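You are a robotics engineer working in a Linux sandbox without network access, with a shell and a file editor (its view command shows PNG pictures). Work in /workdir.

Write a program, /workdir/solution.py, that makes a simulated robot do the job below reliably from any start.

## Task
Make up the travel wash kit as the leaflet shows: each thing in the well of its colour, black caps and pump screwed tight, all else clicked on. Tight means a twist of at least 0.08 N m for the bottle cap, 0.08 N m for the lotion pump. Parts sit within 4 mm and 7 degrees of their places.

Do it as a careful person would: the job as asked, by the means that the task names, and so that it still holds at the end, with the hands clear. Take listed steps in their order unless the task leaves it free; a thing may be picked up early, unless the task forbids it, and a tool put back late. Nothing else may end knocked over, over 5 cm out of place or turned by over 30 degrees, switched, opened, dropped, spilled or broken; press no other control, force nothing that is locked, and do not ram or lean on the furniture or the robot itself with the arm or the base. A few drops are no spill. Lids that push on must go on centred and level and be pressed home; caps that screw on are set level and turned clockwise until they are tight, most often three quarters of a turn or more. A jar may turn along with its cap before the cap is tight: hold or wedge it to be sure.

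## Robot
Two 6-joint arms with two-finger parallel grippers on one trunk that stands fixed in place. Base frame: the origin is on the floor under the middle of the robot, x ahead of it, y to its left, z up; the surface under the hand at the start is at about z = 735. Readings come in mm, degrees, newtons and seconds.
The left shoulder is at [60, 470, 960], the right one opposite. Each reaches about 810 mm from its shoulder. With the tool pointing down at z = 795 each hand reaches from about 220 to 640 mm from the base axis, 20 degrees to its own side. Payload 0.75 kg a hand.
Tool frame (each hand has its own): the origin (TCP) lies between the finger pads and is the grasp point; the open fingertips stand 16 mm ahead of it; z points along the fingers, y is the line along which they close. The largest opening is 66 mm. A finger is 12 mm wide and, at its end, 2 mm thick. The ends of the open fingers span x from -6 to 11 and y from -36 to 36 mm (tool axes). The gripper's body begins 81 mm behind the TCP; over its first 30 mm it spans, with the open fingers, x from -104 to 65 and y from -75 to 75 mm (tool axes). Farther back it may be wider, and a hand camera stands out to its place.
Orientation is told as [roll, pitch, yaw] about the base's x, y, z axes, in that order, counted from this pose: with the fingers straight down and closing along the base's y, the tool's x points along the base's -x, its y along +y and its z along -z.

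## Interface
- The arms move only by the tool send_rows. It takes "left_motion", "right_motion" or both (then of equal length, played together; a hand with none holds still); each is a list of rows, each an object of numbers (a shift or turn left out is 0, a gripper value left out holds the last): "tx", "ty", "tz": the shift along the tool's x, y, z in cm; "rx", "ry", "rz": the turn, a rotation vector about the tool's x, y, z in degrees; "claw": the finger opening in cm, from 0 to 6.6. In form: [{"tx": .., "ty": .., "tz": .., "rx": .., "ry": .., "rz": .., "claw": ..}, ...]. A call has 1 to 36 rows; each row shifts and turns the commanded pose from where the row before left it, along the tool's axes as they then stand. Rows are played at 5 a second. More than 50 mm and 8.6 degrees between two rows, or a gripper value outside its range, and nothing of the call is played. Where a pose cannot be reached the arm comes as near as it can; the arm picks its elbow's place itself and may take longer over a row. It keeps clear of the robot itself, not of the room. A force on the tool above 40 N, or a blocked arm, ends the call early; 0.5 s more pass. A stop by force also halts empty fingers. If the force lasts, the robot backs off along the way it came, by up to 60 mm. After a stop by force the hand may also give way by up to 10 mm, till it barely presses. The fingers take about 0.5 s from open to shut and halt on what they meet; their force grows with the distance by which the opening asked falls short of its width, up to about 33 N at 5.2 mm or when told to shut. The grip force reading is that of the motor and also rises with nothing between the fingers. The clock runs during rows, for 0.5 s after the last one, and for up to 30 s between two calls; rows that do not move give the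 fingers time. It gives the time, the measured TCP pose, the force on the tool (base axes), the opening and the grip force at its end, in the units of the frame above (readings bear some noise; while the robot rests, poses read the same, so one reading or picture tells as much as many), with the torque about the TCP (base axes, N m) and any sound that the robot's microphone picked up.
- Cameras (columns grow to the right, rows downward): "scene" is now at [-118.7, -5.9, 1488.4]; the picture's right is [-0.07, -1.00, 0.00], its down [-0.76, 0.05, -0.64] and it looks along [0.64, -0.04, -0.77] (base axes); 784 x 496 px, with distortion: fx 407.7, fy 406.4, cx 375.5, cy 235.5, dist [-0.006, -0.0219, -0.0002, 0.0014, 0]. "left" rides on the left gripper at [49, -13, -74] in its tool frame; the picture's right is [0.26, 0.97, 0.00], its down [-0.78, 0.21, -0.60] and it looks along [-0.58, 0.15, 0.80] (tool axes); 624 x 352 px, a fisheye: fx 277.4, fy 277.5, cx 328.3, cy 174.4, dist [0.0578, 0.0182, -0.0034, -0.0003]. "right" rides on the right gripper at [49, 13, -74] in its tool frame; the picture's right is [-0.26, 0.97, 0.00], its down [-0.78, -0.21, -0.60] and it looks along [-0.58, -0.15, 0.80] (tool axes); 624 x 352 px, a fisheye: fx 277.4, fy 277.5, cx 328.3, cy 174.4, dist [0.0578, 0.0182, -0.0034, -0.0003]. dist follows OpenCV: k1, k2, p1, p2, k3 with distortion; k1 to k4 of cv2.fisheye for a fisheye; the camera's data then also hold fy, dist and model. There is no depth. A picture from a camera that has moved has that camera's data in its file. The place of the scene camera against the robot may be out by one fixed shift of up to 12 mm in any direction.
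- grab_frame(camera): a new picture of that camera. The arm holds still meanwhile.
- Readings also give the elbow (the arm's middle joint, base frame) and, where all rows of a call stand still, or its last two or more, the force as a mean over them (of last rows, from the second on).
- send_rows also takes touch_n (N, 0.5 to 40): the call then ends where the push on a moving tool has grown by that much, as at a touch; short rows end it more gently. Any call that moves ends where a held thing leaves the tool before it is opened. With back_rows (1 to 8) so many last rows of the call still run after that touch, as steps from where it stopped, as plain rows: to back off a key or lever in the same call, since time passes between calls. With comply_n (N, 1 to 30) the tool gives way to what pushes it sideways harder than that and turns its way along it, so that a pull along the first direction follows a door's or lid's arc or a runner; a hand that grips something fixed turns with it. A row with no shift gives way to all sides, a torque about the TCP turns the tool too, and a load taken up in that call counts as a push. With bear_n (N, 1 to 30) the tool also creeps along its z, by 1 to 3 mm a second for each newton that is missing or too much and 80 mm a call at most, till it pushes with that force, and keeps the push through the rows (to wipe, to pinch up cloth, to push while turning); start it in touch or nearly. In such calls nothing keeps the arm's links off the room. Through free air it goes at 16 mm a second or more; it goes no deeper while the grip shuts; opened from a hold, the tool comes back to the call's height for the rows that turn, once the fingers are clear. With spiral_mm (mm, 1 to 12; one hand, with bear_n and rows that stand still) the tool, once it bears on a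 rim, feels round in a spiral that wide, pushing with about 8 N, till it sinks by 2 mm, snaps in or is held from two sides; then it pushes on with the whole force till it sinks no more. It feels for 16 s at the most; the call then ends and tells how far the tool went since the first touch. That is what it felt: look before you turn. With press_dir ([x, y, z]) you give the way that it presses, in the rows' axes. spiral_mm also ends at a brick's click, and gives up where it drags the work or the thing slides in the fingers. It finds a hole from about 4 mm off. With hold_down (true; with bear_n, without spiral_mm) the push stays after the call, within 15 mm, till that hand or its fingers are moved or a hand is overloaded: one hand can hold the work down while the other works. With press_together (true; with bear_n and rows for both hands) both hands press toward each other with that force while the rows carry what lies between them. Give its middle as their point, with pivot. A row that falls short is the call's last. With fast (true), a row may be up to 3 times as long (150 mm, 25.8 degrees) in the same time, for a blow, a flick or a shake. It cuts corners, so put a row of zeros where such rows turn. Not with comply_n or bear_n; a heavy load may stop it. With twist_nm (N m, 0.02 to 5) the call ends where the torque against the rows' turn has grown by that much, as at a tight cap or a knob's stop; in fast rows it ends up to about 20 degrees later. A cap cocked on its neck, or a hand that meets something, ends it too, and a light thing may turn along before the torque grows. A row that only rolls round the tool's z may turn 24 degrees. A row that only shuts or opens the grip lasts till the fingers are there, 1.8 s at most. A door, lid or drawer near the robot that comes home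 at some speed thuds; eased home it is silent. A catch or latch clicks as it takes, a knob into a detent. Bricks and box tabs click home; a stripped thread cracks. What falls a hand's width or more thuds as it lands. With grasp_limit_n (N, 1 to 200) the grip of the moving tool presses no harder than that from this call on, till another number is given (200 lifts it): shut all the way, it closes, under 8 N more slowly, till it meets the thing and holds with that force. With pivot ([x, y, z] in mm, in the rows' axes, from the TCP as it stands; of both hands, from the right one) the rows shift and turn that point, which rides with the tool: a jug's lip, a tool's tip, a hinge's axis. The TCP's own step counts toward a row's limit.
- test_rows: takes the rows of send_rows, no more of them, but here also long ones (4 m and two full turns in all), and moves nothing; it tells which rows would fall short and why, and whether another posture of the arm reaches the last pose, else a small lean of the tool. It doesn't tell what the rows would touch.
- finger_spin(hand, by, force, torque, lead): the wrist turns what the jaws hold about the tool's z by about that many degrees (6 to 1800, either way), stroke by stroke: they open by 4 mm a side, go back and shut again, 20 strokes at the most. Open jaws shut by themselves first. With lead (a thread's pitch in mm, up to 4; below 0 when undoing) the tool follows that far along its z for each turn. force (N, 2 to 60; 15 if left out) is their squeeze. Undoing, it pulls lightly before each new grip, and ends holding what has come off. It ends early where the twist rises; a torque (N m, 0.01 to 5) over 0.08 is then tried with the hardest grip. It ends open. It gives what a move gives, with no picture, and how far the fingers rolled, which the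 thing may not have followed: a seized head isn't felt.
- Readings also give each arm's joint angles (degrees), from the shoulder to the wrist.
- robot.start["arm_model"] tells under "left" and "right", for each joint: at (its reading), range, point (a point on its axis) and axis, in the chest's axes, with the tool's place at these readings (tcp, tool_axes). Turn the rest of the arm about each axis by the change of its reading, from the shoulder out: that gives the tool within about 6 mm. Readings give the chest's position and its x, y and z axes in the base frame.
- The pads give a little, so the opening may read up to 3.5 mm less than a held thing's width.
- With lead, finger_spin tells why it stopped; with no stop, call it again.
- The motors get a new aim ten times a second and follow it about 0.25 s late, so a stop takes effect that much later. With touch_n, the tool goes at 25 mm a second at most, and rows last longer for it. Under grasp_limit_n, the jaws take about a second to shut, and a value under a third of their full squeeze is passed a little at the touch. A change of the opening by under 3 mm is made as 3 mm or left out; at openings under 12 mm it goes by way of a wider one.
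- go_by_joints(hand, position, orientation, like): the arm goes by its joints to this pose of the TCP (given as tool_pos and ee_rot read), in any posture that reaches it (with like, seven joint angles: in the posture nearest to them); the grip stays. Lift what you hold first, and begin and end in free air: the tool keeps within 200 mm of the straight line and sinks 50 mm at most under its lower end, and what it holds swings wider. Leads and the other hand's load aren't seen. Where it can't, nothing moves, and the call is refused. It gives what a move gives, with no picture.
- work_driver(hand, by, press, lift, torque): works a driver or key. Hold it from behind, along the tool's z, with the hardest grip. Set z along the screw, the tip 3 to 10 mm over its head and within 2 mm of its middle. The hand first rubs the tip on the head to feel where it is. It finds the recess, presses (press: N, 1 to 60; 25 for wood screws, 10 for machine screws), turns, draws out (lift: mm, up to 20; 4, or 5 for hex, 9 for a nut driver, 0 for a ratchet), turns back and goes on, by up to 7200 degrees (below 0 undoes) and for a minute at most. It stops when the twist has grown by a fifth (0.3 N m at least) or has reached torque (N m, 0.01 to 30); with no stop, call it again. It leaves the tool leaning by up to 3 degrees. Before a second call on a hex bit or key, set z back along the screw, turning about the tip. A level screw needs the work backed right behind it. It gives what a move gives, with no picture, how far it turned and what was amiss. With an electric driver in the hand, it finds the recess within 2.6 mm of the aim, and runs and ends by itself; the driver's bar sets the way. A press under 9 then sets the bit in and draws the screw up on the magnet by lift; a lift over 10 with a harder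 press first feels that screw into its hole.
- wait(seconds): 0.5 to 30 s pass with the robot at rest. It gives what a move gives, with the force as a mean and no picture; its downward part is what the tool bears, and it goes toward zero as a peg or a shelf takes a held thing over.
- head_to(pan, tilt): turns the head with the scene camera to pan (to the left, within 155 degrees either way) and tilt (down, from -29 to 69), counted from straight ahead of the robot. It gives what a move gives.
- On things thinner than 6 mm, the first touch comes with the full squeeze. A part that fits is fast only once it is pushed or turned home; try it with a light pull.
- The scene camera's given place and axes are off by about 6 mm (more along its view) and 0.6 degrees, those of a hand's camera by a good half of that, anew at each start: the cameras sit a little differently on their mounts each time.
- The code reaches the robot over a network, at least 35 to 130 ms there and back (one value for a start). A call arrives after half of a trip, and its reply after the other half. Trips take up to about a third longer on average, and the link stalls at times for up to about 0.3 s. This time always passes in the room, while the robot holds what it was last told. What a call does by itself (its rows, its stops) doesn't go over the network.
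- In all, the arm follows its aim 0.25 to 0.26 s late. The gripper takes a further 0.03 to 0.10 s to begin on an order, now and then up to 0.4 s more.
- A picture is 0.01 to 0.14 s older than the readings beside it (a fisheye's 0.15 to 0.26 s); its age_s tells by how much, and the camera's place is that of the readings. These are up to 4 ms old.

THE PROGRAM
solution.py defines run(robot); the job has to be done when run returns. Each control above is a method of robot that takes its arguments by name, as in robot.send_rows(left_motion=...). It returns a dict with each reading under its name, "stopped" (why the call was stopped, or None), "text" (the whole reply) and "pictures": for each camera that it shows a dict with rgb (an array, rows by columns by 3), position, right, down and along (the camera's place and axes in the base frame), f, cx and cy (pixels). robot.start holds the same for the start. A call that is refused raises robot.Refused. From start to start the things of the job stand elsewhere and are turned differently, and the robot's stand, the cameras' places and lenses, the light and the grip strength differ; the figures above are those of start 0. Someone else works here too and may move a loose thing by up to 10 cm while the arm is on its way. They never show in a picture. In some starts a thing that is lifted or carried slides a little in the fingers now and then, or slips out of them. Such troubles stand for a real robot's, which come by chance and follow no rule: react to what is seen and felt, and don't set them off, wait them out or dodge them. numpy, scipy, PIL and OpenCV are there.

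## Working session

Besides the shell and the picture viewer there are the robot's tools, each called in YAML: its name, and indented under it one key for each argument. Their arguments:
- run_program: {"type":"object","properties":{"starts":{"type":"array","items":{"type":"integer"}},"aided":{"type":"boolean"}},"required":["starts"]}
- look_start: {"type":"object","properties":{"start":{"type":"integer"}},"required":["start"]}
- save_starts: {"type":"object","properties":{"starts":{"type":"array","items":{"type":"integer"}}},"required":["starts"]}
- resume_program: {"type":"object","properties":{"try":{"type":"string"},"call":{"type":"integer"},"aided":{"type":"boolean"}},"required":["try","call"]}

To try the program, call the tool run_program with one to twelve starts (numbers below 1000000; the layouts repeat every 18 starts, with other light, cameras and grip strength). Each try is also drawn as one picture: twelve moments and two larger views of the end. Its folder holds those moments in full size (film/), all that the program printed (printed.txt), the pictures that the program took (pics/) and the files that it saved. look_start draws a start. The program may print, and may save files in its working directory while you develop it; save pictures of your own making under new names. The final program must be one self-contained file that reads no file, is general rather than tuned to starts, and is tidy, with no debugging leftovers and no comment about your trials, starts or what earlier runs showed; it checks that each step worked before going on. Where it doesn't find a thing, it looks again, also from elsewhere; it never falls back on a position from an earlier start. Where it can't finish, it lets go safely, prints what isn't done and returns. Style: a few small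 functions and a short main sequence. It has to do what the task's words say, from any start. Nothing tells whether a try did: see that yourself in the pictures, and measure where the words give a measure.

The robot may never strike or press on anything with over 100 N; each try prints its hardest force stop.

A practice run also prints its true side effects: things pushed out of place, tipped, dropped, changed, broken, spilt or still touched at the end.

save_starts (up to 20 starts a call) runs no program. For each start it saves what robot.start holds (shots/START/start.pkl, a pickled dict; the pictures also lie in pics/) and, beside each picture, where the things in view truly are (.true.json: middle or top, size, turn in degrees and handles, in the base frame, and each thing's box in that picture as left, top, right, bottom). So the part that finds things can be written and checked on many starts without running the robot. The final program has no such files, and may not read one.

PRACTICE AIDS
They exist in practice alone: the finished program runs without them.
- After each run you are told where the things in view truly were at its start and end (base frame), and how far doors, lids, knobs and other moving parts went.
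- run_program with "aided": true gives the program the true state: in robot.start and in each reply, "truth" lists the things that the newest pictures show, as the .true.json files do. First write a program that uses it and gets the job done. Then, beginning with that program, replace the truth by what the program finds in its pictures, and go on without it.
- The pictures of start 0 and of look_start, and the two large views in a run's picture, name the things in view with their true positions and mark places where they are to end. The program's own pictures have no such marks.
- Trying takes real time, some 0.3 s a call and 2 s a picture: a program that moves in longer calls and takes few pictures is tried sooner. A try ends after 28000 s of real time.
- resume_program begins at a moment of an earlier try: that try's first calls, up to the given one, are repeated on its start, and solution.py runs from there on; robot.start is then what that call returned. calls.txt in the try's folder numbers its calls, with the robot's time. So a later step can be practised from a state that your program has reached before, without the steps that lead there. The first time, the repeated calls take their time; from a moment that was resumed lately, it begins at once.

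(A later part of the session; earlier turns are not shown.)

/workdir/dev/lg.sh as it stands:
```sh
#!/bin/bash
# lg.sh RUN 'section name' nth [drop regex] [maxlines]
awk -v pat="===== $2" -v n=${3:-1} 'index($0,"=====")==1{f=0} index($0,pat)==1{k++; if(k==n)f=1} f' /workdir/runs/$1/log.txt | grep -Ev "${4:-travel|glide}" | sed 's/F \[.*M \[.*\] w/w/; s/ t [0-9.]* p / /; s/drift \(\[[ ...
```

```bash
cd /workdir && cat src/l_skills.py src/m_main.py
```

```text
# ---------------------------------------------------------------- taking and putting

RETRY_SHIFTS = [(0, 0), (1, 0), (-1, 0), (0.5, 0.9), (-0.5, -0.9), (2, 0), (-2, 0), (-0.7, 1.5), (0.7, -1.5), (0, 0)]
TOUCH, PRESS, HARD_PRESS = 2.0, 9.0, 15.0  # N, on top of the joints' friction


def side_view(arm, tool, obstacles):
    """Joint angles for a look from beside the way in to tool."""
    beside = [shifted(tool @ pose([0, aside, -65]), up * Z) for aside in (45, -45, 0) for up in (10, 30, 50)]
    poses = np.array(beside + [backed(tool, 55)])
    q = backward(arm.side, poses, backward(arm.side, tool))
    room = np.minimum(hand_room(poses, 66, obstacles), clearances(poses, FINGERTIP[None, None], obstacles))
    return q[np.argmin(posture_cost(q) + 12 * np.exp(-room / 8) + 0.4 * np.arange(len(poses)))]


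def locate(bench, thing, views, prior, reach=8):
    """Brings a thing that stands free to where the views show it; the last one has to show it by itself."""
    def fit_from(T, reach, colour):
        T = fit_loose(thing, views[-1:], prior, (reach, 6), colour=colour, blockers=blockers, start=T)[0]
        return fit_loose(thing, views[-1:], prior, (4, 3, 2), blockers=blockers, start=T)

    blockers = bench.blockers(thing)
    starts = [shifted(thing.T, reach / 2 * np.array([x, y, 0])) for x, y in itertools.product((0, -1, 1), repeat=2)]
    ways = (reach, None), (reach, thing.colour), (5, None)
    fitted = best_fit((fit_from(T, *way) for way in ways for T in starts), CERTAIN)
    report(views[-1], thing, prior, fitted)  #DBG
    if worth(fitted) < FOUND:
        thing.T = thing.T if thing.placed else None
        raise Trouble("it is not where it was")
    thing.T = fit_loose(thing, views, prior, (6, 4, 3, 2), blockers=blockers, start=fitted[0])[0]


def shut(thing, grip):
    grip.arm.send([{"claw": 0.0}, {}, {}], grasp_limit_n=thing.squeeze)
    show(grip.arm, "   gripped", thing.T @ grip.hand)  #DBG
    if abs(grip.arm.width - grip.width + 1.5) > 4:
        raise Trouble("the fingers did not close on it")


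def withdraw(arm, width):
    arm.ease()
    arm.send([{"claw": min(width, 66) / 10}, {}])
    arm.move(backed(arm.tool, 45), 10, rest=0)


def close_in(bench, thing, grip, over=0.0):
    """Brings the open fingers to the grip, or so far over it, looking at the thing on the way."""
    arm, prior, views, grip.arm.heard_snap = grip.arm, thing.T, [], False
    bench.clear_way(arm)
    travel(arm, side_view(arm, prior @ grip.hand, bench.obstacles()), bench.obstacles(), width=grip.opening)
    for backs in ((45,), (22, 14), (6, 0)):
        views.append(arm.look())
        locate(bench, thing, views, prior, 12 if len(views) == 1 else 8)
        if len(views) < 3:
            R = turn(Z, to_rotvec((thing.T @ inverse(prior))[:3, :3])[2]) @ (prior @ grip.hand)[:3, :3]
        tool = pose(apply(thing.T @ grip.hand, FINGERTIP) - R @ FINGERTIP + over * Z, R)
        if len(views) == 1:
            arm.move(backed(tool, 55))
        for back in backs:
            arm.glide(backed(tool, back), tool[:3, 2], 7)
    return shifted(tool, -over * Z)


class Hold:
    """A thing in the fingers of an arm, which have centred it and lined it up with their faces."""

    def __init__(self, bench, thing, grip):
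        self.bench, self.thing, self.grip, self.arm, self.taken_from = bench, thing, grip, grip.arm, thing.T
        found = inverse(grip.arm.tool) @ thing.T
        axis = unit(found[:3, 2] * [1, 0, 1])
        self.pinch = pose(FINGERTIP, np.column_stack([np.cross(Y, axis), Y, axis]))
        spin = heading(self.pinch[:3, :3].T @ found[:3, 0])
        height = apply(inverse(found), FINGERTIP)[2]
        origin = apply(found, height * Z) * [1, 0, 1] - height * axis
        self.as_taken = spun(pose(origin, self.pinch[:3, :3]), 90 * round(spin / 90) if grip.on_flats else spin)
        self.held = self.settled = self.as_taken

    @property
    def is_lost(self):
        return self.arm.width < self.grip.width / 2

    def check(self, views, spread=(0.4, 0.4, 0.6, 0.4, 0.8)):
        """Finds how the thing lies in the fingers now."""
        tool, thing, view = self.arm.tool, self.thing, views[-1]
        thing.T, pinch = tool @ self.held, tool @ self.pinch
        if self.is_lost:
            raise Trouble("it slipped out of the fingers")
        spread = (*spread, 2 if thing.square and not self.grip.on_flats else 0.3)
        stayed = self.bench.see(thing, views, tool @ self.settled, spread, pinch)
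        T, outline = thing.T, thing.outline(apply(inverse(thing.T), view.eye))[:, 0]
        slid = [nudged(pinch, (x, 0, z, 0, angle, 0)) @ inverse(self.pinch) @ held for held in (self.held, self.as_taken)
                for angle, x, z in itertools.product((0, -12, 12), (0, -5, 5), (0, -4, 4, -8, -12, -16))]
        looser, better = np.maximum(spread, (2, 0, 6, 0, 5, 0)), max(stayed + 0.08, FOUND)
        if stayed < CERTAIN - 0.05 and self.bench.see(thing, views, T, looser, pinch, slid, better):
            moved = np.linalg.norm(view.pixels(apply(thing.T, outline)) - view.pixels(apply(T, outline)), axis=1)
            if len(views) > 1 or not stayed or np.average(moved, weights=view.sees(apply(T, outline)) + 1e-6) > 4.5:
                T, self.settled = thing.T, inverse(tool) @ thing.T
                print("      SLID")  #DBG
        elif not stayed:
            raise Trouble("it is not in the fingers as it should be")
        thing.T, self.held = T, inverse(tool) @ T

    def tool_for(self, T):
        return T @ inverse(self.held)

    @property
    def load(self):
        return apply(self.held, self.thing.shape.hull())

    def travel(self, q):
        travel(self.arm, q, self.bench.obstacles(self.thing), self.load)

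    def comes_off(self):
        """Lifts the thing a little off its base; where that comes along, both are set down again."""
        lowest, tool, before = self.thing.lowest, self.arm.tool, self.arm.look()
        self.thing.T = tool @ self.held
        points = apply(lowest.T, lowest.outline(apply(inverse(lowest.T), before.eye))[:, 0] * [0.85, 0.85, 1])
        points = points[before.sees(points) & unblocked(before, points, [self.thing, self.bench.caddy])]
        self.arm.move(shifted(tool, 0.6 * lowest.meets * Z), 4, rest=2)
        colours = [sample(view.rgb, before.pixels(points)) for view in (before, self.arm.look())]
        changed = np.abs(np.log((colours[0] + 10) / (colours[1] + 10))).max(1) > 0.25
        print("      PULL changed", changed.mean(), len(changed))  #DBG
        comes_along = changed.sum() < 0.2 * len(changed)
        if comes_along:
            self.arm.sink(lambda height: shifted(tool, height * Z), -Z, TOUCH)
        return not comes_along

    def let_go(self):
        self.thing.T, self.bench.hold = self.arm.tool @ self.held, None
        withdraw(self.arm, self.grip.opening)


def take(bench, thing, grip):
    close_in(bench, thing, grip)
    shut(thing, grip)
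    hold = bench.hold = Hold(bench, thing, grip)
    if thing.base and gap(thing.T, bench.seat(thing)) < thing.meets + 3 and not hold.comes_off():
        hold.let_go()
        thing.placed = True
        raise Trouble("it does not come off again")
    grip.arm.move(shifted(grip.arm.tool, 50 * Z), 8, rest=2)
    hold.check([grip.arm.look()], (0.7, 0.5, 0.7, 0.4, 0.8))
    hold.settled = hold.held
    return hold


def set_down(hold, goal):
    """Puts the held thing down outside the caddy."""
    arm = hold.arm
    hold.travel(backward(arm.side, shifted(hold.tool_for(goal), 35 * Z)))
    with contextlib.suppress(Trouble):
        hold.check([arm.look()])
    target = hold.tool_for(goal)
    for height in (20, 12, 6):
        arm.glide(shifted(target, height * Z), -Z)
    arm.sink(lambda height: shifted(target, height * Z), -Z, TOUCH / 2)
    hold.let_go()
    hold.thing.T = pose([*hold.thing.T[:2, 3], goal[2, 3]], goal[:3, :3])


class WayIn:
    """The way along which a held thing goes into its seat, with the tool's axes kept as they are at its beginning.

    Its gates are the heights over the seat at which the thing may land on a rim.
    """

    def __init__(self, hold, goal, shift):
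        self.hold, self.bench, self.thing, self.arm, self.views = hold, hold.bench, hold.thing, hold.arm, []
        tool = hold.tool_for(pose(self.bench.seat(self.thing)[:3, 3], turn(Z, heading((self.bench.caddy.T @ goal)[:3, 0]))))
        self.axes, self.slant = tool[:3, :3], self.arm.slant(tool)
        self.shift = self.thing.play * (shift[0] * np.cross(Z, tool[:3, 1]) + shift[1] * tool[:3, 1])
        entry, meets = self.bench.entry(self.thing), self.thing.meets
        self.gates = [entry, meets] if entry > meets + 12 else [meets]
        self.gate = self.gates[0]

    @property
    def tip(self):
        """The point of the thing that comes to the gate."""
        return max(self.thing.shape.low, -self.gate) * Z

    def tool_at(self, height):
        point = apply(self.bench.seat(self.thing), height * Z + self.tip)
        point += np.clip(height - self.gate, 0, 16) * (self.slant - Z)
        if self.thing.shape is TUBE:  # the bristles stand out to one side
            point += self.thing.base.T[:3, 1] * BRUSH_MIDDLE * np.clip(height / 40, 0, 1)
        return pose(point + self.shift - self.axes @ apply(self.hold.held, self.tip), self.axes)

    @property
    def height(self):
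        return self.arm.height(self.tool_at)

    def look_past(self):
        """Finds the thing and the caddy with the camera of the hand that holds it; returns whether that can be done."""
        bench, base, view = self.bench, self.thing.base, self.arm.look()
        self.hold.check([view])
        if bench.see_caddy(view, earlier=self.views) or base and bench.see_caddy_by(base.lowest, view, self.views):
            self.views.append(view)
        return view in self.views

    def look_across(self):
        """Finds the thing and the caddy with the other hand's camera, from two sides."""
        bench, thing = self.bench, self.thing
        thing.T, bench.helper, self.views = self.arm.tool @ self.hold.held, self.arm, []
        point = apply(bench.seat(thing), self.gate * Z + self.tip)
        yaws = [0.35 * heading(point - SHOULDER[arm.side]) for arm in bench.free_arms]
        for _ in range(2):
            bench.add_view(self.views, point, [turn(Z, yaw) @ (X - 0.7 * Z) for yaw in yaws], ALL_LOOKS)
            yaws = heading(point - self.views[-1].eye) + np.array([-80, 80])
        bench.clear_way()
        self.hold.check(self.views, (3, 3, 3, 1, 2))

    def look(self, across):
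        if across or not self.look_past():
            self.look_across()
        if self.thing.base:
            self.bench.see_stack(self.thing.base, self.views)
        self.bench.helper = None

    def follow(self, across):
        """Comes down through the gates that are still ahead; returns whether the thing has gone in."""
        thing, arm = self.thing, self.arm
        for self.gate in [gate for gate in self.gates if gate < self.height]:
            for heights in ((15, 9), (5.5, 3.5, 1.5)):
                self.look(across)
                if tilt(thing.T) > 2.5:
                    return False
                for height in heights:
                    arm.glide(self.tool_at(min(self.gate + height, self.height - 1)), -self.slant)
            rests = thing.rests if self.gate == thing.meets else self.gate - 7.5
            arm.sink(self.tool_at, -self.slant, TOUCH, rests - 6 * (self.gate == thing.meets))
            if self.height > max(rests + 2.5, self.gate - 5):
                return False
        if thing.fixing == "click":
            arm.sink(self.tool_at, -self.slant, PRESS, -3)
        return thing.meets - thing.rests > 3


def lower(hold, goal):
    """Lets the held thing into its seat; where it lands on a rim, it is lifted and tried again a little aside."""
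    bench, thing, arm = hold.bench, hold.thing, hold.arm
    goal, is_long = inverse(bench.caddy.T) @ goal, bench.entry(thing) > 25
    way, across = WayIn(hold, goal, (0, 0)), is_long and bool(thing.base)
    hold.travel(backward(arm.side, way.tool_at(max(bench.entry(thing) + 22, thing.meets + 30))))
    for retries, shift in enumerate(RETRY_SHIFTS):
        gone_in = way.follow(across)
        arm.ease()
        if gone_in or arm.heard_snap:
            return
        snap(arm, "blocked")  #DBG
        if thing.fixing == "click" and not is_long and way.height < thing.meets + 2 and not hold.comes_off():
            return
        across |= (is_long or retries > 0 and thing.fixing == "screw") and way.height < way.gate + 5
        height = max(way.height, way.gate + 20)
        arm.move(way.tool_at(height), 6, rest=2)
        way.look(across)
        way = WayIn(hold, goal, shift)
        arm.move(way.tool_at(height), 6, rest=0)
        arm.anchor()
    raise Trouble("it does not go into its seat")


def push_home(bench, thing):
    """Sets the fingertips on a thing that has not gone in all the way, toward its higher side, and pushes it down."""
    grip = plan_push(bench, thing)
    arm, tool = grip.arm, close_in(bench, thing, grip, 3)
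    if thing.is_short:
        along_tips = np.cross(Z, tool[:3, 1])
        tool = shifted(tool, -along_tips * np.clip(70 * along_tips @ thing.T[:3, 2], -4, 4))
        arm.glide(shifted(tool, 2 * Z), -Z)
    arm.send([{"claw": grip.width / 10}, {}, {}], grasp_limit_n=thing.squeeze)
    arm.sink(lambda height: shifted(tool, height * Z), -Z, HARD_PRESS if thing.base else PRESS / 2, -thing.meets - 6)
    snap(arm, "pushed")  #DBG
    withdraw(arm, grip.opening if thing.base else grip.width)
    thing.fast |= arm.heard_snap or thing.fixing == "well"


# ---------------------------------------------------------------- screwing

PITCH = 3.0
TIGHT = 0.08  # N m


def hold_caddy(bench, arm, tool):
    """Bears on the caddy with shut fingers."""
    on_caddy, arm.heard_snap = inverse(bench.caddy.T) @ tool, False
    bench.clear_way(arm)
    travel(arm, backward(arm.side, backed(tool, 55), backward(arm.side, tool)), bench.obstacles(), width=0)
    bench.see_caddy(arm.look())
    tool = bench.caddy.T @ on_caddy
    for back in (30, 15, 5):
        arm.glide(backed(tool, back), tool[:3, 2], 7)
    arm.sink(lambda height: shifted(tool, height * Z), -Z, PRESS * 0.7)
    bench.helper = arm


def swing(arm, T, hand, angles, sinks=0.0, **options):
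    """Carries the hand, whose pose is given in the frame T, through these turns about its axis."""
    path = [arm.q]
    for angle, depth in zip(angles, np.linspace(0, sinks, len(angles))):
        path.append(backward(arm.side, shifted(spun(T, angle), -depth * Z) @ hand, path[-1]))
    if not within_reach(np.array(path[1:])).all() or arm.follow(path[2:], **options):
        raise Trouble("the hand cannot turn it")


def stroke(arm, T, hand, angle, sinks, push=3.5):
    """Turns the hand clockwise, bearing down lightly; returns the twist that is read at the end."""
    arm.push = -push * Z
    arm.follow([arm.q], rest=0)
    swing(arm, T, hand, np.linspace(0, -angle, int(angle / 5) + 2), sinks, rest=0)
    twist = arm.reply[f"{arm.side}_moment"][2]
    show(arm, f"   stroke {angle:.0f}", shifted(spun(T, -angle), -sinks * Z) @ hand)  #DBG
    arm.ease()
    return twist


def return_stroke(bench, thing, grip, angle):
    """Lets go of the thing and brings the fingers back round it."""
    arm = grip.arm
    arm.send([{"claw": grip.opening / 10}])
    swing(arm, thing.T, backed(grip.hand, 7), np.linspace(-angle, 0, int(angle / 7) + 2), rest=2)
    bench.see(thing, [arm.look()], thing.T, (2, 2, 1, 0, 0, 0))
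    arm.glide(thing.T @ grip.hand, (thing.T @ grip.hand)[:3, 2], 7)


def sign_of_tightness(twist, easy_twists):
    """How surely, from 0 to 1, a stroke's twist shows the thread tight, in spite of the joints' friction."""
    return np.interp((twist - np.median(easy_twists)) / TIGHT, (1, 1.5, 4), (0, 0.5, 1))


def screw(bench, thing):
    """Turns the thing on, in short strokes toward the end of its thread, until their twist shows it tight."""
    helper, corner, grip, first, span = plan_strokes(bench, thing)
    hold_caddy(bench, helper, corner)
    left = np.clip(1.2 * (thing.T - bench.seat(thing))[2, 3], 0, thing.rests) * 360 / PITCH
    thing.T = spun(pose(thing.T[:3, 3]), first)
    close_in(bench, thing, grip)
    thing.T = spun(pose(thing.T[:3, 3]), first)
    angle, tight = 30, 0.0
    easy = [stroke(grip.arm, thing.T, grip.hand, angle, 0, push=0)]
    while tight < 1:
        if left < -360:
            raise Trouble("it does not get tight")
        return_stroke(bench, thing, grip, angle)
        shut(thing, grip)
        angle = np.clip(left + 40, 30, span)
        sinks = np.clip(left + 60, 0, angle) * PITCH / 360
        twist = stroke(grip.arm, thing.T, grip.hand, angle, sinks)
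        left, thing.T = left - angle, shifted(thing.T, -sinks * Z)
        if left < 100:
            tight += sign_of_tightness(twist, easy)
        if left > 0:
            easy.append(twist)
        print("      left", round(left), twist > np.median(easy) + TIGHT, round(tight, 2)); tr(bench, thing.name, thing.base.name, "caddy")  #DBG
    withdraw(grip.arm, grip.opening)
    withdraw(helper, 0)
    bench.helper, thing.fast = None, True
# ---------------------------------------------------------------- the job

ATTEMPTS = 8


def find_attitude(bench, thing):
    """Looks from two sides at a thing that has strayed, to see how it rests."""
    def fit_from(prior):
        rough = fit_loose(thing, views, prior, (12, 8, 5), colour=thing.colour, blockers=bench.blockers(thing))[0]
        return fit_loose(thing, views, prior, (4, 3, 2), blockers=bench.blockers(thing), start=rough)

    spot = thing.middle * [1, 1, 0]
    views = [bench.look_at(thing.middle, 170, [turn(Z, yaw) @ (X - 1.3 * Z)], looks=ALL_LOOKS) for yaw in (-45, 45)]
    rolls = (0, 90, 180, 270) if thing.shape is HEAD else (0, 22, 45, 68) if thing.square else (0,)
    poses = [shifted(T, spot) for way in itertools.product(thing.tilts, rolls) for T in resting_poses(thing, *way)[::2]]
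    fitted = max(map(fit_from, [thing.T, *poses]), key=lambda f: worth(f) + 0.08 * (abs(tilt(f[0]) - thing.tilts[0]) < 10))
    report(views[-1], thing, thing.T, fitted); print("   ATTITUDE", round(tilt(fitted[0])), round(worth(fitted), 2)); tr(bench, thing.name, z=0)  #DBG
    if worth(fitted) < FOUND:
        thing.T, bench.ours = None, bench.ours & (np.linalg.norm(TABLE - spot, axis=2) > 8)
        raise Trouble("it is not where it seemed to be")
    thing.T, thing.strayed = labels_along_y(thing, fitted[0], views) if thing.square else fitted[0], False
    if (thing.is_plain or thing.shape is POT) and not thing.lies:
        is_open = min(hollowness(thing.end_for_end, thing.shape.radius, view) for view in views) > 0.3
        thing.T = thing.end_for_end if is_open == thing.is_plain else thing.T
        print("   open", is_open)  #DBG


def find_open_end(bench, thing):
    """Looks along a lying cap or cover, from its other end too if need be, and puts its frame at the open end."""
    ends, ways = [], (1, -1)
    while len(ends) < 2 and all(0.1 < hollow < 0.42 or thing.shape is not TUBE for hollow, _ in ends):
        view = bench.look_at(thing.middle, 180, [way * thing.T[:3, 2] - 0.8 * Z for way in ways], looks=ALL_LOOKS)
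        locate(bench, thing, [view], thing.T, 12)
        thing.T, ways = min(thing.T, thing.end_for_end, key=lambda T: gap(T, view.T)), (-1,)
        ends.append((hollowness(thing.T, thing.shape.radius, view), thing.T))
        print("   hollow", ends[-1][0], "sight", unit(thing.middle - view.eye) @ thing.T[:3, :3])  #DBG
    hollow, thing.T = max(ends, key=lambda end: end[0])
    thing.T = thing.T if hollow > 0.1 else thing.end_for_end


def find_labels(bench, bottle):
    """Looks at a bottle from close by to see how it is turned and which faces bear its labels."""
    view = bench.look_at(bottle.middle, 190, [bottle.T[:3, :3] @ turn(Z, yaw) @ [1, 0.3, -1.1] for yaw in range(0, 360, 90)])
    bottle.T = outline_match(bottle, bottle.T, [view], bench.blockers(bottle))[0]
    locate(bench, bottle, [view], bottle.T, 6)
    bottle.T = labels_along_y(bottle, bottle.T, [view])


def put_in(bench, thing):
    """Carries the thing from the table to its seat, with a stop on the way where one grip can't do it."""
    if thing.T is None:
        raise Trouble("it is nowhere to be seen")
    if thing.strayed:
        find_attitude(bench, thing)
    if thing.is_plain and abs(tilt(thing.T) - 90) < 45:
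        find_open_end(bench, thing)
    if thing.square and not thing.lies:
        find_labels(bench, thing)
    for _ in range(3):
        grip, goal, final = plan_carry(bench, thing)
        hold = take(bench, thing, grip)
        if final:
            break
        set_down(hold, goal)
    else:
        raise Trouble("no grip reaches both it and its place")
    lower(hold, goal)
    hold.let_go()
    thing.fast = thing.fixing == "well" or thing.fixing == "click" and hold.arm.heard_snap
    thing.placed, thing.T = True, shifted(bench.own_seat(thing), thing.rests * (thing.fixing == "screw") * Z)


def see_askew(bench, thing, views, at_least):
    """Looks for the thing leaning on the rim of its seat; returns how well the views show that, or 0."""
    on_rim = shifted(bench.own_seat(thing), min(thing.meets, 26) * Z)
    starts = leanings(shifted(on_rim, -2 * Z), 10)
    return bench.see(thing, views, on_rim, (3, 3, 4, 8, 8, thing.square), starts=starts, at_least=at_least)


def inspections(bench, thing):
    """Looks at a thing in the caddy from one side after another; yields how far it is off its seat, and how askew."""
    views, worths = [], []
    for aside in (-0.5, 0.5, 0):
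        bench.add_view(views, thing.middle, [bench.caddy.T[:3, :3] @ [aside, 1, -0.8]])
        if thing.base:
            bench.see_stack(thing.base, views)
        seat = bench.own_seat(thing)
        starts = [shifted(seat, z * Z) for z in np.arange(0, min(thing.meets, 26) + 3, 3)]
        worths.append(bench.see(thing, views, seat, (0.5, 0.5, 4, 1.5, 1.5, thing.square), starts=starts))
        print("   INSPECT", thing.name, any(worths), (thing.T - seat)[:3, 3], round(tilt(inverse(seat) @ thing.T), 1)); tr(bench, thing.name)  #DBG
        if any(worths):
            yield gap(thing.T, seat), tilt(inverse(seat) @ thing.T)
    if not see_askew(bench, thing, views, max(worths[-1], FOUND) + 0.08) and not any(worths):
        thing.placed, thing.fast, thing.T = False, False, None
        raise Trouble("it is not in its seat")


def is_seated(bench, thing, within):
    return any(off < within and askew < 5 for off, askew in inspections(bench, thing))


def comes_level(bench, nozzle):
    """Pushes on a nozzle that sits askew, which no single picture shows in full; returns whether it ends up level."""
    for allowed in (2.5, 3.5, 5):
        if max((askew for _, askew in inspections(bench, nozzle)), default=90) < allowed:
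            return True
        push_home(bench, nozzle)
    return False


def fasten(bench, thing):
    """Pushes or screws home a thing that is on its seat."""
    is_level = is_seated(bench, thing, thing.rests + 2.5)
    if thing.fixing != "screw":
        push_home(bench, thing)
    elif is_level:
        screw(bench, thing)
    else:
        thing.placed = False
        raise Trouble("it is cocked on its neck")


def put_back(bench, hold):
    """Sets the held thing down where it was taken, or else lowers it onto what is under it."""
    arm = hold.arm
    arm.ease()
    with contextlib.suppress(Trouble):
        bench.clear_way(arm)
    bench.helper = None
    for _ in range(3):
        with contextlib.suppress(Trouble):
            arm.move(shifted(arm.tool, 20 * Z), 8, rest=0)
    try:
        if not hold.is_lost:
            set_down(hold, hold.taken_from)
    except Trouble:
        tool = arm.tool
        with contextlib.suppress(Trouble):
            arm.sink(lambda height: shifted(tool, height * Z), -Z, TOUCH, -200)


def recover(bench):
    """Frees the hands after a step that did not work, and draws them back."""
    if bench.hold:
        put_back(bench, bench.hold)
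    if bench.hold:  # it was not set down as planned, so it has to be looked for
        lost = bench.hold.thing
        lost.T, lost.tilts = None, (90,) if lost.shape is HEAD else lost.tilts
    bench.hold = bench.helper = None
    for arm in bench.arms:
        if not is_parked(arm):
            with contextlib.suppress(Trouble):
                withdraw(arm, arm.width + 12)


def assemble(bench, thing):
    """Gets one thing home; one that sits wrong is driven home once more, and then put in anew."""
    thing.done, misfits = False, 0
    for attempt in range(ATTEMPTS):
        try:
            bench.survey(closely=attempt > 1)
            if thing.T is None and attempt > 1:  # it may have fallen into its place
                thing.placed, thing.T = True, bench.seat(thing)
            if not thing.placed:
                put_in(bench, thing)
            if not thing.fast:
                fasten(bench, thing)
            is_level = thing.shape is not NOZZLE or comes_level(bench, thing)
            if is_level and is_seated(bench, thing, 2.5 if thing.fast else 1.2):
                thing.fast = thing.done = True
                return
            misfits += 1
            thing.placed, thing.fast = bool(misfits % 2), False
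        except (Trouble, ValueError) as trouble:  # the latter from a fit or a plan that has no solution
            print(f"{thing.name}: {trouble}")
            recover(bench)
    raise Trouble(f"{thing.name}: given up")


def run(robot):
    bench = Bench(robot)
    try:
        bench.set_up()
        for thing in bench.things + bench.uppermost:  # the top of each stack is checked once more at the end
            assemble(bench, thing)
    except (Trouble, ValueError, robot.Refused) as trouble:
        print(trouble)
        recover(bench)
    with contextlib.suppress(Trouble):
        bench.clear_way()
    undone = [thing.name for thing in bench.things if not thing.done]
    print("Not done: " + ", ".join(undone) if undone else "The kit is made up.")
```

```bash
cd /workdir && bash dev/lg.sh 035_start157 'bottle nozzle' 2 'travel|glide|caddy' 140
```

```text
===== bottle nozzle t 666.7 call 422 real 755
 plan bottle nozzle 8.3 left 18 w 19.4 34.4 -45 -45 [400. 74. 735.] False
 see bottle nozzle [-4.1 -2.97 0.67] [-0.3 -0.15 0. ] 0.91 137 ^o 64
 see bottle nozzle [-4.1 -3. 0.76] [-0.22 -0.46 -0. ] 0.9 133 ^o 65
 see bottle nozzle [-4.45 -2.33 0.93] [-0.17 -0.43 0. ] 0.9 139 ^o 66
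 gripped [511.42 50.19 761.11] err [ 0.53 -0.71 -0.47] [0.27 0.27 0.06] w 17.8 33.0 
 see bottle nozzle [ 0.17 -0.11 0.41] [ 0.06 0.09 -0. ] 0.86 111 ^o 67
 see bottle nozzle [ 0.02 0.01 -0.03] [0.07 0.01 0. ] 0.84 111 ^o 68
 down 0.0 [402.89 69.89 765.5 ] err [ 2.67 -3.81 4.59] [-0.01 -0.18 -0.3 ] w 17.8 32.9 
 down 0.8 [399.8 73.59 761.11] err [-0.43 -0.12 0.2 ] [ 0.08 0.16 -0.26] w 17.8 32.8 
 down 0.1 [400.61 72.8 761.3 ] err [ 0.38 -0.91 0.39] [-0.21 -0.11 -0.35] w 17.8 33.0 
 down 0.8 [401.11 72.7 761.2 ] err [ 0.88 -1.01 0.29] [-0.27 -0.04 0.02] w 17.8 32.8 
 plan bottle nozzle 3.9 right 24 w 19.4 34.4 54 36 [ 531.65 -123.42 810.92] True
 see bottle nozzle [0.14 0.57 0.77] [ 0.36 -0.74 0. ] 0.74 130 ^o 69
 see bottle nozzle [ 0.32 -0.36 0.24] [ 0.28 -0.27 -0. ] 0.8 138 ^o 70
 see bottle nozzle [-0.21 -0.25 0.22] [-0.04 -0.1 0. ] 0.85 142 ^o 71
 gripped [400.08 72.22 761.94] err [-0.07 0.43 0.27] [-0.21 0.37 0.14] w 17.8 33.1 
 see bottle nozzle [0.24 0.24 0.48] [-0.17 0. -0. ] 0.86 118 ^o 72
 see bottle nozzle [-0.16 -0.03 -0.12] [-0.3 0.62 0. ] 0.8 119 ^o 73
 see bottle nozzle [ 0.02 0.02 -0.05] [-0.02 0.15 0. ] 0.77 118 ^o 74
 see conditioner bottle [ 0.33 0.22 -0.08] [-0.04 -0.17 -0.09] 0.91 156 ^o 75
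 see bottle nozzle [-0.2 -0. -0.11] [-0.2 0.65 0. ] 0.81 115 ^o 76
 see bottle nozzle [-0.01 0.02 -0.03] [ 0.02 0.18 -0. ] 0.77 115 ^o 77
 see conditioner bottle [ 0.41 0.11 -0.17] [-0.05 -0.19 -0.12] 0.89 243 ^o 78
 down 0.0 [ 530.46 -123. 846.05] err [0.53 1.33 8.29] [ 0. -0.14 -0.16] w 17.8 32.8 
 down 0.4 [ 530.52 -123.75 844.42] err [0.59 0.59 6.67] [ 0.12 -0.3 -0.04] w 17.8 33.6 
 down 0.7 [ 530.4 -123.82 843.82] err [0.48 0.51 6.06] [ 0.18 -0.38 -0.03] w 17.8 33.0 
 down 1.3 [ 530.39 -123.68 843. ] err [0.46 0.65 5.25] [ 0.29 -0.54 -0.02] w 17.8 32.9 
 down 2.0 [ 530.48 -123.68 842.8 ] err [0.55 0.65 5.04] [ 0.29 -0.54 -0.02] w 17.8 33.5 
 down 0.0 [ 530.45 -123.76 842.77] err [0.52 0.57 5.02] [ 0.45 -0.43 0.07] w 17.8 33.2 
 down 0.6 [ 530.45 -123.74 842.77] err [0.52 0.59 5.02] [ 0.49 -0.65 0.04] w 17.8 32.9 
 down 1.4 [ 530.32 -123.72 842.65] err [0.39 0.61 4.89] [ 0.64 -0.54 0.13] w 17.8 32.9 
 down 2.3 [ 530.34 -123.75 842.57] err [0.41 0.59 4.81] [ 0.51 -0.51 0.08] w 17.8 32.7 
 down 3.5 [ 530.31 -123.91 841.95] err [0.38 0.42 4.19] [ 0.64 -0.54 0.13] w 17.8 33.3 
 down 4.6 [ 530.29 -124. 841.93] err [0.36 0.33 4.18] [ 0.72 -0.48 0.18] w 17.8 32.4 
 down 6.4 [ 530.18 -124.04 841.8 ] err [0.25 0.29 4.05] [ 0.41 -0.72 -0.31] w 17.8 32.6 
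 down 8.0 [ 530.42 -124.42 841.27] err [ 0.5 -0.09 3.51] [ 0.58 -0.47 -0.17] w 17.8 32.7 
 #o 79 blocked
 PULL changed 0.0 94
 down 0.0 [ 530.86 -123.26 855.46] err [ 0.93 1.1 13.68] [ 0.25 -0.44 -0.14] w 17.8 33.0 
 down 0.5 [ 530.76 -123.26 855.36] err [ 0.83 1.1 13.58] [ 0.25 -0.44 -0.14] w 17.8 32.8 
 down 1.2 [ 530.93 -123.39 855.03] err [ 1. 0.97 13.25] [ 0.48 -0.77 -0.12] w 17.8 33.2 
 down 2.0 [ 530.94 -123.49 854.94] err [ 1.01 0.87 13.16] [ 0.41 -0.82 -0.06] w 17.8 32.7 
 see conditioner bottle [ 0.64 -0.78 -0.06] [1.56 1.07 1.06] 0.65 50 ^o 80
 see bottle nozzle [ 0.62 -1.09 10.65] [ 2.68 1.51 -0.01] 0.61 109 ^o 81
 INSPECT bottle nozzle True [ 0.62 -1.09 10.65] 3.1
 TRUTH bottle nozzl [520.0, -55.0, 820.0] y-102.0 t2; bottle nozzl [536.0, -120.0, 837.0] y-110.0 t8;
 see conditioner bottle [ 0.78 -0.27 -0.16] [2.07 0.01 0.51] 0.47 116 ^o 82
 see bottle nozzle [ 1.08 -0.97 10.44] [1.73 1.85 0.02] 0.52 187 ^o 83
 INSPECT bottle nozzle True [ 1.08 -0.97 10.44] 2.5
 TRUTH bottle nozzl [520.0, -55.0, 820.0] y-102.0 t2; bottle nozzl [536.0, -120.0, 837.0] y-110.0 t8;
 see conditioner bottle [ 0.73 0.32 -0.12] [ 2.54 -0.03 -1.28] 0.42 176 ^o 84
 see bottle nozzle [ 0.36 -0.33 10.59] [0.34 0.46 0.01] 0.44 245 ^o 85
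 INSPECT bottle nozzle True [ 1.08 -0.97 10.44] 2.5
 TRUTH bottle nozzl [520.0, -55.0, 820.0] y-102.0 t2; bottle nozzl [536.0, -120.0, 837.0] y-110.0 t8;
 see bottle nozzle [1.8 1.68 2.01] [-3.54 -3.15 -0.02] 0.5 281 ^o 86
 see bottle nozzle [2.86 6.58 0.29] [-0.07 -0.15 0. ] 0.6 86 ^o 87
 see bottle nozzle [ 0.31 3.54 -0.05] [-0.01 0.35 -0. ] 0.53 91 ^o 88
 see bottle nozzle [ 7.53 4. -3.23] [-0.18 -0.23 0. ] 0.59 79 ^o 89
 down 0.0 [ 529.8 -124.84 847.64] err [-0.14 -0.16 0.13] [0.02 0.19 0.24] w 18.2 25.0 
 down 0.6 [ 530.37 -124.3 847.1 ] err [ 0.44 0.39 -0.41] [ 0.29 -0.13 0.18] w 18.2 24.9 
 down 1.2 [ 530.47 -124.18 846.9 ] err [ 0.53 0.5 -0.61] [ 0.33 -0.22 0.19] w 18.2 24.3 
 down 2.1 [ 530.56 -124.27 846.69] err [ 0.63 0.41 -0.82] [ 0.38 -0.31 0.2 ] w 18.2 24.5 
 down 3.2 [ 530.55 -124.38 846.68] err [ 0.62 0.3 -0.83] [ 0.42 -0.17 0.21] w 18.2 24.5 
 down 4.6 [ 530.85 -124.27 846.68] err [ 0.91 0.41 -0.83] [ 0.46 -0.26 0.22] w 18.2 25.3 
 down 6.3 [ 530.84 -124.45 846.37] err [ 0.9 0.23 -1.14] [ 0.51 -0.34 0.33] w 18.2 24.5 
 down 7.8 [ 531.25 -124.65 845.88] err [ 1.31 0.03 -1.63] [ 0.42 -0.39 0.2 ] w 18.2 24.9 
 down 9.2 [ 530.84 -125.05 845.58] err [ 0.91 -0.37 -1.93] [ 0.42 -0.39 0.21] w 18.2 24.7 
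 down 10.8 [ 530.43 -125.32 845.07] err [ 0.5 -0.64 -2.44] [ 0.51 -0.57 0.13] w 18.2 25.7 
 down 12.2 [ 529.64 -125.73 844.79] err [-0.3 -1.05 -2.72] [ 0.43 -0.4 0.02] w 18.2 25.2 
 down 13.7 [ 529.34 -125.55 844.5 ] err [-0.59 -0.87 -3.01] [ 0.34 -0.21 0.21] w 18.2 24.9 
 #o 90 pushed
 see conditioner bottle [-0.11 -0.97 -0.1 ] [ 1.8 -0.95 0.47] 0.46 66 ^o 91
 see bottle nozzle [ 0.66 -0.82 7.34] [0.58 1.27 0.02] 0.65 100 ^o 92
 INSPECT bottle nozzle True [ 0.66 -0.82 7.34] 1.4
 TRUTH bottle nozzl [520.0, -55.0, 820.0] y-102.0 t2; bottle nozzl [533.0, -121.0, 836.0] y-110.0 t6;
 see conditioner bottle [-0.21 -0.96 -0.07] [ 0.78 -1.2 0.31] 0.44 114 ^o 93
 see bottle nozzle [ 0.02 -0.13 6.79] [-0.5 1.85 0.06] 0.51 157 ^o 94
 INSPECT bottle nozzle True [ 0.02 -0.13 6.79] 1.9
 TRUTH bottle nozzl [520.0, -55.0, 820.0] y-102.0 t2; bottle nozzl [533.0, -121.0, 836.0] y-110.0 t6;
 see conditioner bottle [-0.21 -1.02 -0.07] [ 1.7 -1.26 0.43] 0.4 154 ^o 95
 see bottle nozzle [ 0.59 -0.11 4.47] [2.01 1.69 0.01] 0.51 235 ^o 96
 INSPECT bottle nozzle True [ 0.59 -0.11 4.47] 2.6
 TRUTH bottle nozzl [520.0, -55.0, 820.0] y-102.0 t2; bottle nozzl [533.0, -121.0, 836.0] y-110.0 t6;
 see bottle nozzle [-2.53 1.02 -0.38] [-6.23 11.37 0.43] 0.6 274 ^o 97
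 see bottle nozzle [ 6.06 2.3 -1.34] [ 0.16 -0.3 0. ] 0.56 82 ^o 98
 see bottle nozzle [7.16 1.78 0.23] [-0.18 -0.52 -0. ] 0.48 61 ^o 99
bottle nozzle: it is not where it was
 see conditioner bottle [-0.02 -1.07 -0.09] [ 1.56 -1.04 0.53] 0.48 65 ^o 100
 see bottle nozzle [ 0.33 -0.58 7.3 ] [ 1.34 0.92 -0. ] 0.68 97 ^o 101
 INSPECT bottle nozzle True [ 0.33 -0.58 7.3 ] 1.6
 TRUTH bottle nozzl [520.0, -55.0, 820.0] y-102.0 t2; bottle nozzl [533.0, -121.0, 836.0] y-110.0 t6;
 see bottle nozzle [ 1.75 10.88 -1.23] [ 0.31 0.09 -0. ] 0.54 90 ^o 102
 see bottle nozzle [-1.19 6.45 1.11] [-0.11 0.23 0. ] 0.51 83 ^o 103
bottle nozzle: it is not where it was
 see conditioner bottle [ 1.46 -0.05 0.2 ] [0.58 2.63 0.38] 0.62 76 ^o 104
 see bottle nozzle [ 0.56 -0.89 4.81] [ 1.99 0.07 -0.09] 0.72 100 ^o 105
 INSPECT bottle nozzle True [ 0.56 -0.89 4.81] 2.0
 TRUTH bottle nozzl [520.0, -55.0, 820.0] y-102.0 t2; bottle nozzl [533.0, -121.0, 836.0] y-110.0 t6;
 see bottle nozzle [11.29 2.2 4.34] [-0.49 -0.11 -0. ] 0.81 131 ^o 106
 see bottle nozzle [8.67 2.97 6.76] [-0.71 0.73 0. ] 0.89 124 ^o 107
 see bottle nozzle [8.53 3.39 8.2 ] [-0.21 0.59 -0. ] 0.69 115 ^o 108
 down 0.0 [ 529.25 -123.99 857.99] err [0.04 0.29 1.38] [ 0.41 -0.51 -0.01] w 10.1 0.1 
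 down 0.6 [ 529.05 -123.93 857.81] err [-0.15 0.35 1.2 ] [ 0.23 -0.15 0.17] w 10.1 0.0 
 down 1.3 [ 529.63 -123.99 856.2 ] err [ 0.43 0.29 -0.41] [ 0.32 -0.33 0.08] w 10.1 0.0 
 down 1.6 [ 529.53 -124.37 856.09] err [ 0.32 -0.09 -0.52] [ 0.41 -0.5 0.1 ] w 10.1 0.6 
 down 2.6 [ 529.43 -124.4 856.01] err [ 0.23 -0.12 -0.6 ] [ 0.28 -0.24 0.08] w 10.1 0.1 
 down 3.9 [ 529.73 -124.19 855.8 ] err [ 0.53 0.09 -0.81] [ 0.33 -0.33 0.09] w 10.1 0.9 
 down 5.3 [ 529.43 -124.39 855.7 ] err [ 0.23 -0.11 -0.91] [ 0.33 -0.33 0.09] w 10.1 0.7 
 down 7.0 [ 529.22 -124.67 855. ] err [ 0.02 -0.39 -1.61] [ 0.37 -0.42 -0. ] w 10.1 0.2 
 down 8.3 [ 529.23 -124.7 854.81] err [ 0.02 -0.42 -1.8 ] [ 0.24 -0.14 0.08] w 10.1 0.0 
 down 9.9 [ 529.32 -124.49 853.31] err [ 0.11 -0.21 -3.3 ] [ 0.24 -0.15 -0.01] w 10.1 0.5 
 TEXT 611 heard: snap
 down 10.6 [ 529.3 -124.47 852.1 ] err [ 0.1 -0.19 -4.51] [ 0.29 -0.23 0.2 ] w 10.1 0.3 
 #o 109 pushed
 see conditioner bottle [ 1.35 -0.32 0.16] [-0.1 1.74 0.06] 0.57 87 ^o 110
 see bottle nozzle [ 0.74 -0.99 4.84] [ 3.74 2.6 -0.12] 0.68 92 ^o 111
 INSPECT bottle nozzle True [ 0.74 -0.99 4.84] 4.6
 TRUTH bottle nozzl [520.0, -55.0, 820.0] y-102.0 t2; bottle nozzl [531.0, -121.0, 832.0] y-110.0 t4;
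 see conditioner bottle [ 1.33 -0.26 0.16] [-0.88 3.06 -0.78] 0.58 99 ^o 112
 see bottle nozzle [1.71 0.69 5.9 ] [-1.21 5.44 -0.02] 0.55 175 ^o 113
 INSPECT bottle nozzle True [1.71 0.69 5.9 ] 5.6
 TRUTH bottle nozzl [520.0, -55.0, 820.0] y-102.0 t2; bottle nozzl [531.0, -121.0, 832.0] y-110.0 t4;
 see conditioner bottle [ 1.57 -0.11 0.04] [-0.59 1.85 0.56] 0.5 190 ^o 114
 see bottle nozzle [0.52 0.54 4.08] [-2.07 4.2 0.03] 0.47 220 ^o 115
 INSPECT bottle nozzle True [1.58 0.67 5.94] 5.6
 TRUTH bottle nozzl [520.0, -55.0, 820.0] y-102.0 t2; bottle nozzl [531.0, -121.0, 832.0] y-110.0 t4;
 see bottle nozzle [-4.59 -1.42 -2.32] [ 4.1 33.62 -0.47] 0.73 321 ^o 116
 see bottle nozzle [ 6.17 4.93 -0.18] [-0.24 0.1 0. ] 0.6 98 ^o 117
 see bottle nozzle [7.2 1.15 1.69] [ 0.22 -0.58 0. ] 0.59 94 ^o 118
 see bottle nozzle [ 9.57 0.44 -1.6 ] [ 0.34 0.24 -0. ] 0.52 71 ^o 119
bottle nozzle: it is not where it was
 see conditioner bottle [ 1. -0.22 0.12] [ 0.26 2.05 -0.29] 0.57 76 ^o 120
 see bottle nozzle [ 0.8 -0.87 5.11] [ 1.35 2.81 -0.04] 0.57 89 ^o 121
 INSPECT bottle nozzle True [ 0.8 -0.87 5.11] 3.1
 TRUTH bottle nozzl [520.0, -55.0, 820.0] y-102.0 t2; bottle nozzl [531.0, -121.0, 832.0] y-110.0 t4;
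 see conditioner bottle [ 1.15 -0.02 0.02] [-0.52 2.95 -0.62] 0.52 95 ^o 122
 see bottle nozzle [ 1.04 -0.77 6.71] [ 2.26 4.71 -0.16] 0.49 144 ^o 123
 INSPECT bottle nozzle True [ 0.87 -0.81 5.11] 3.1
```

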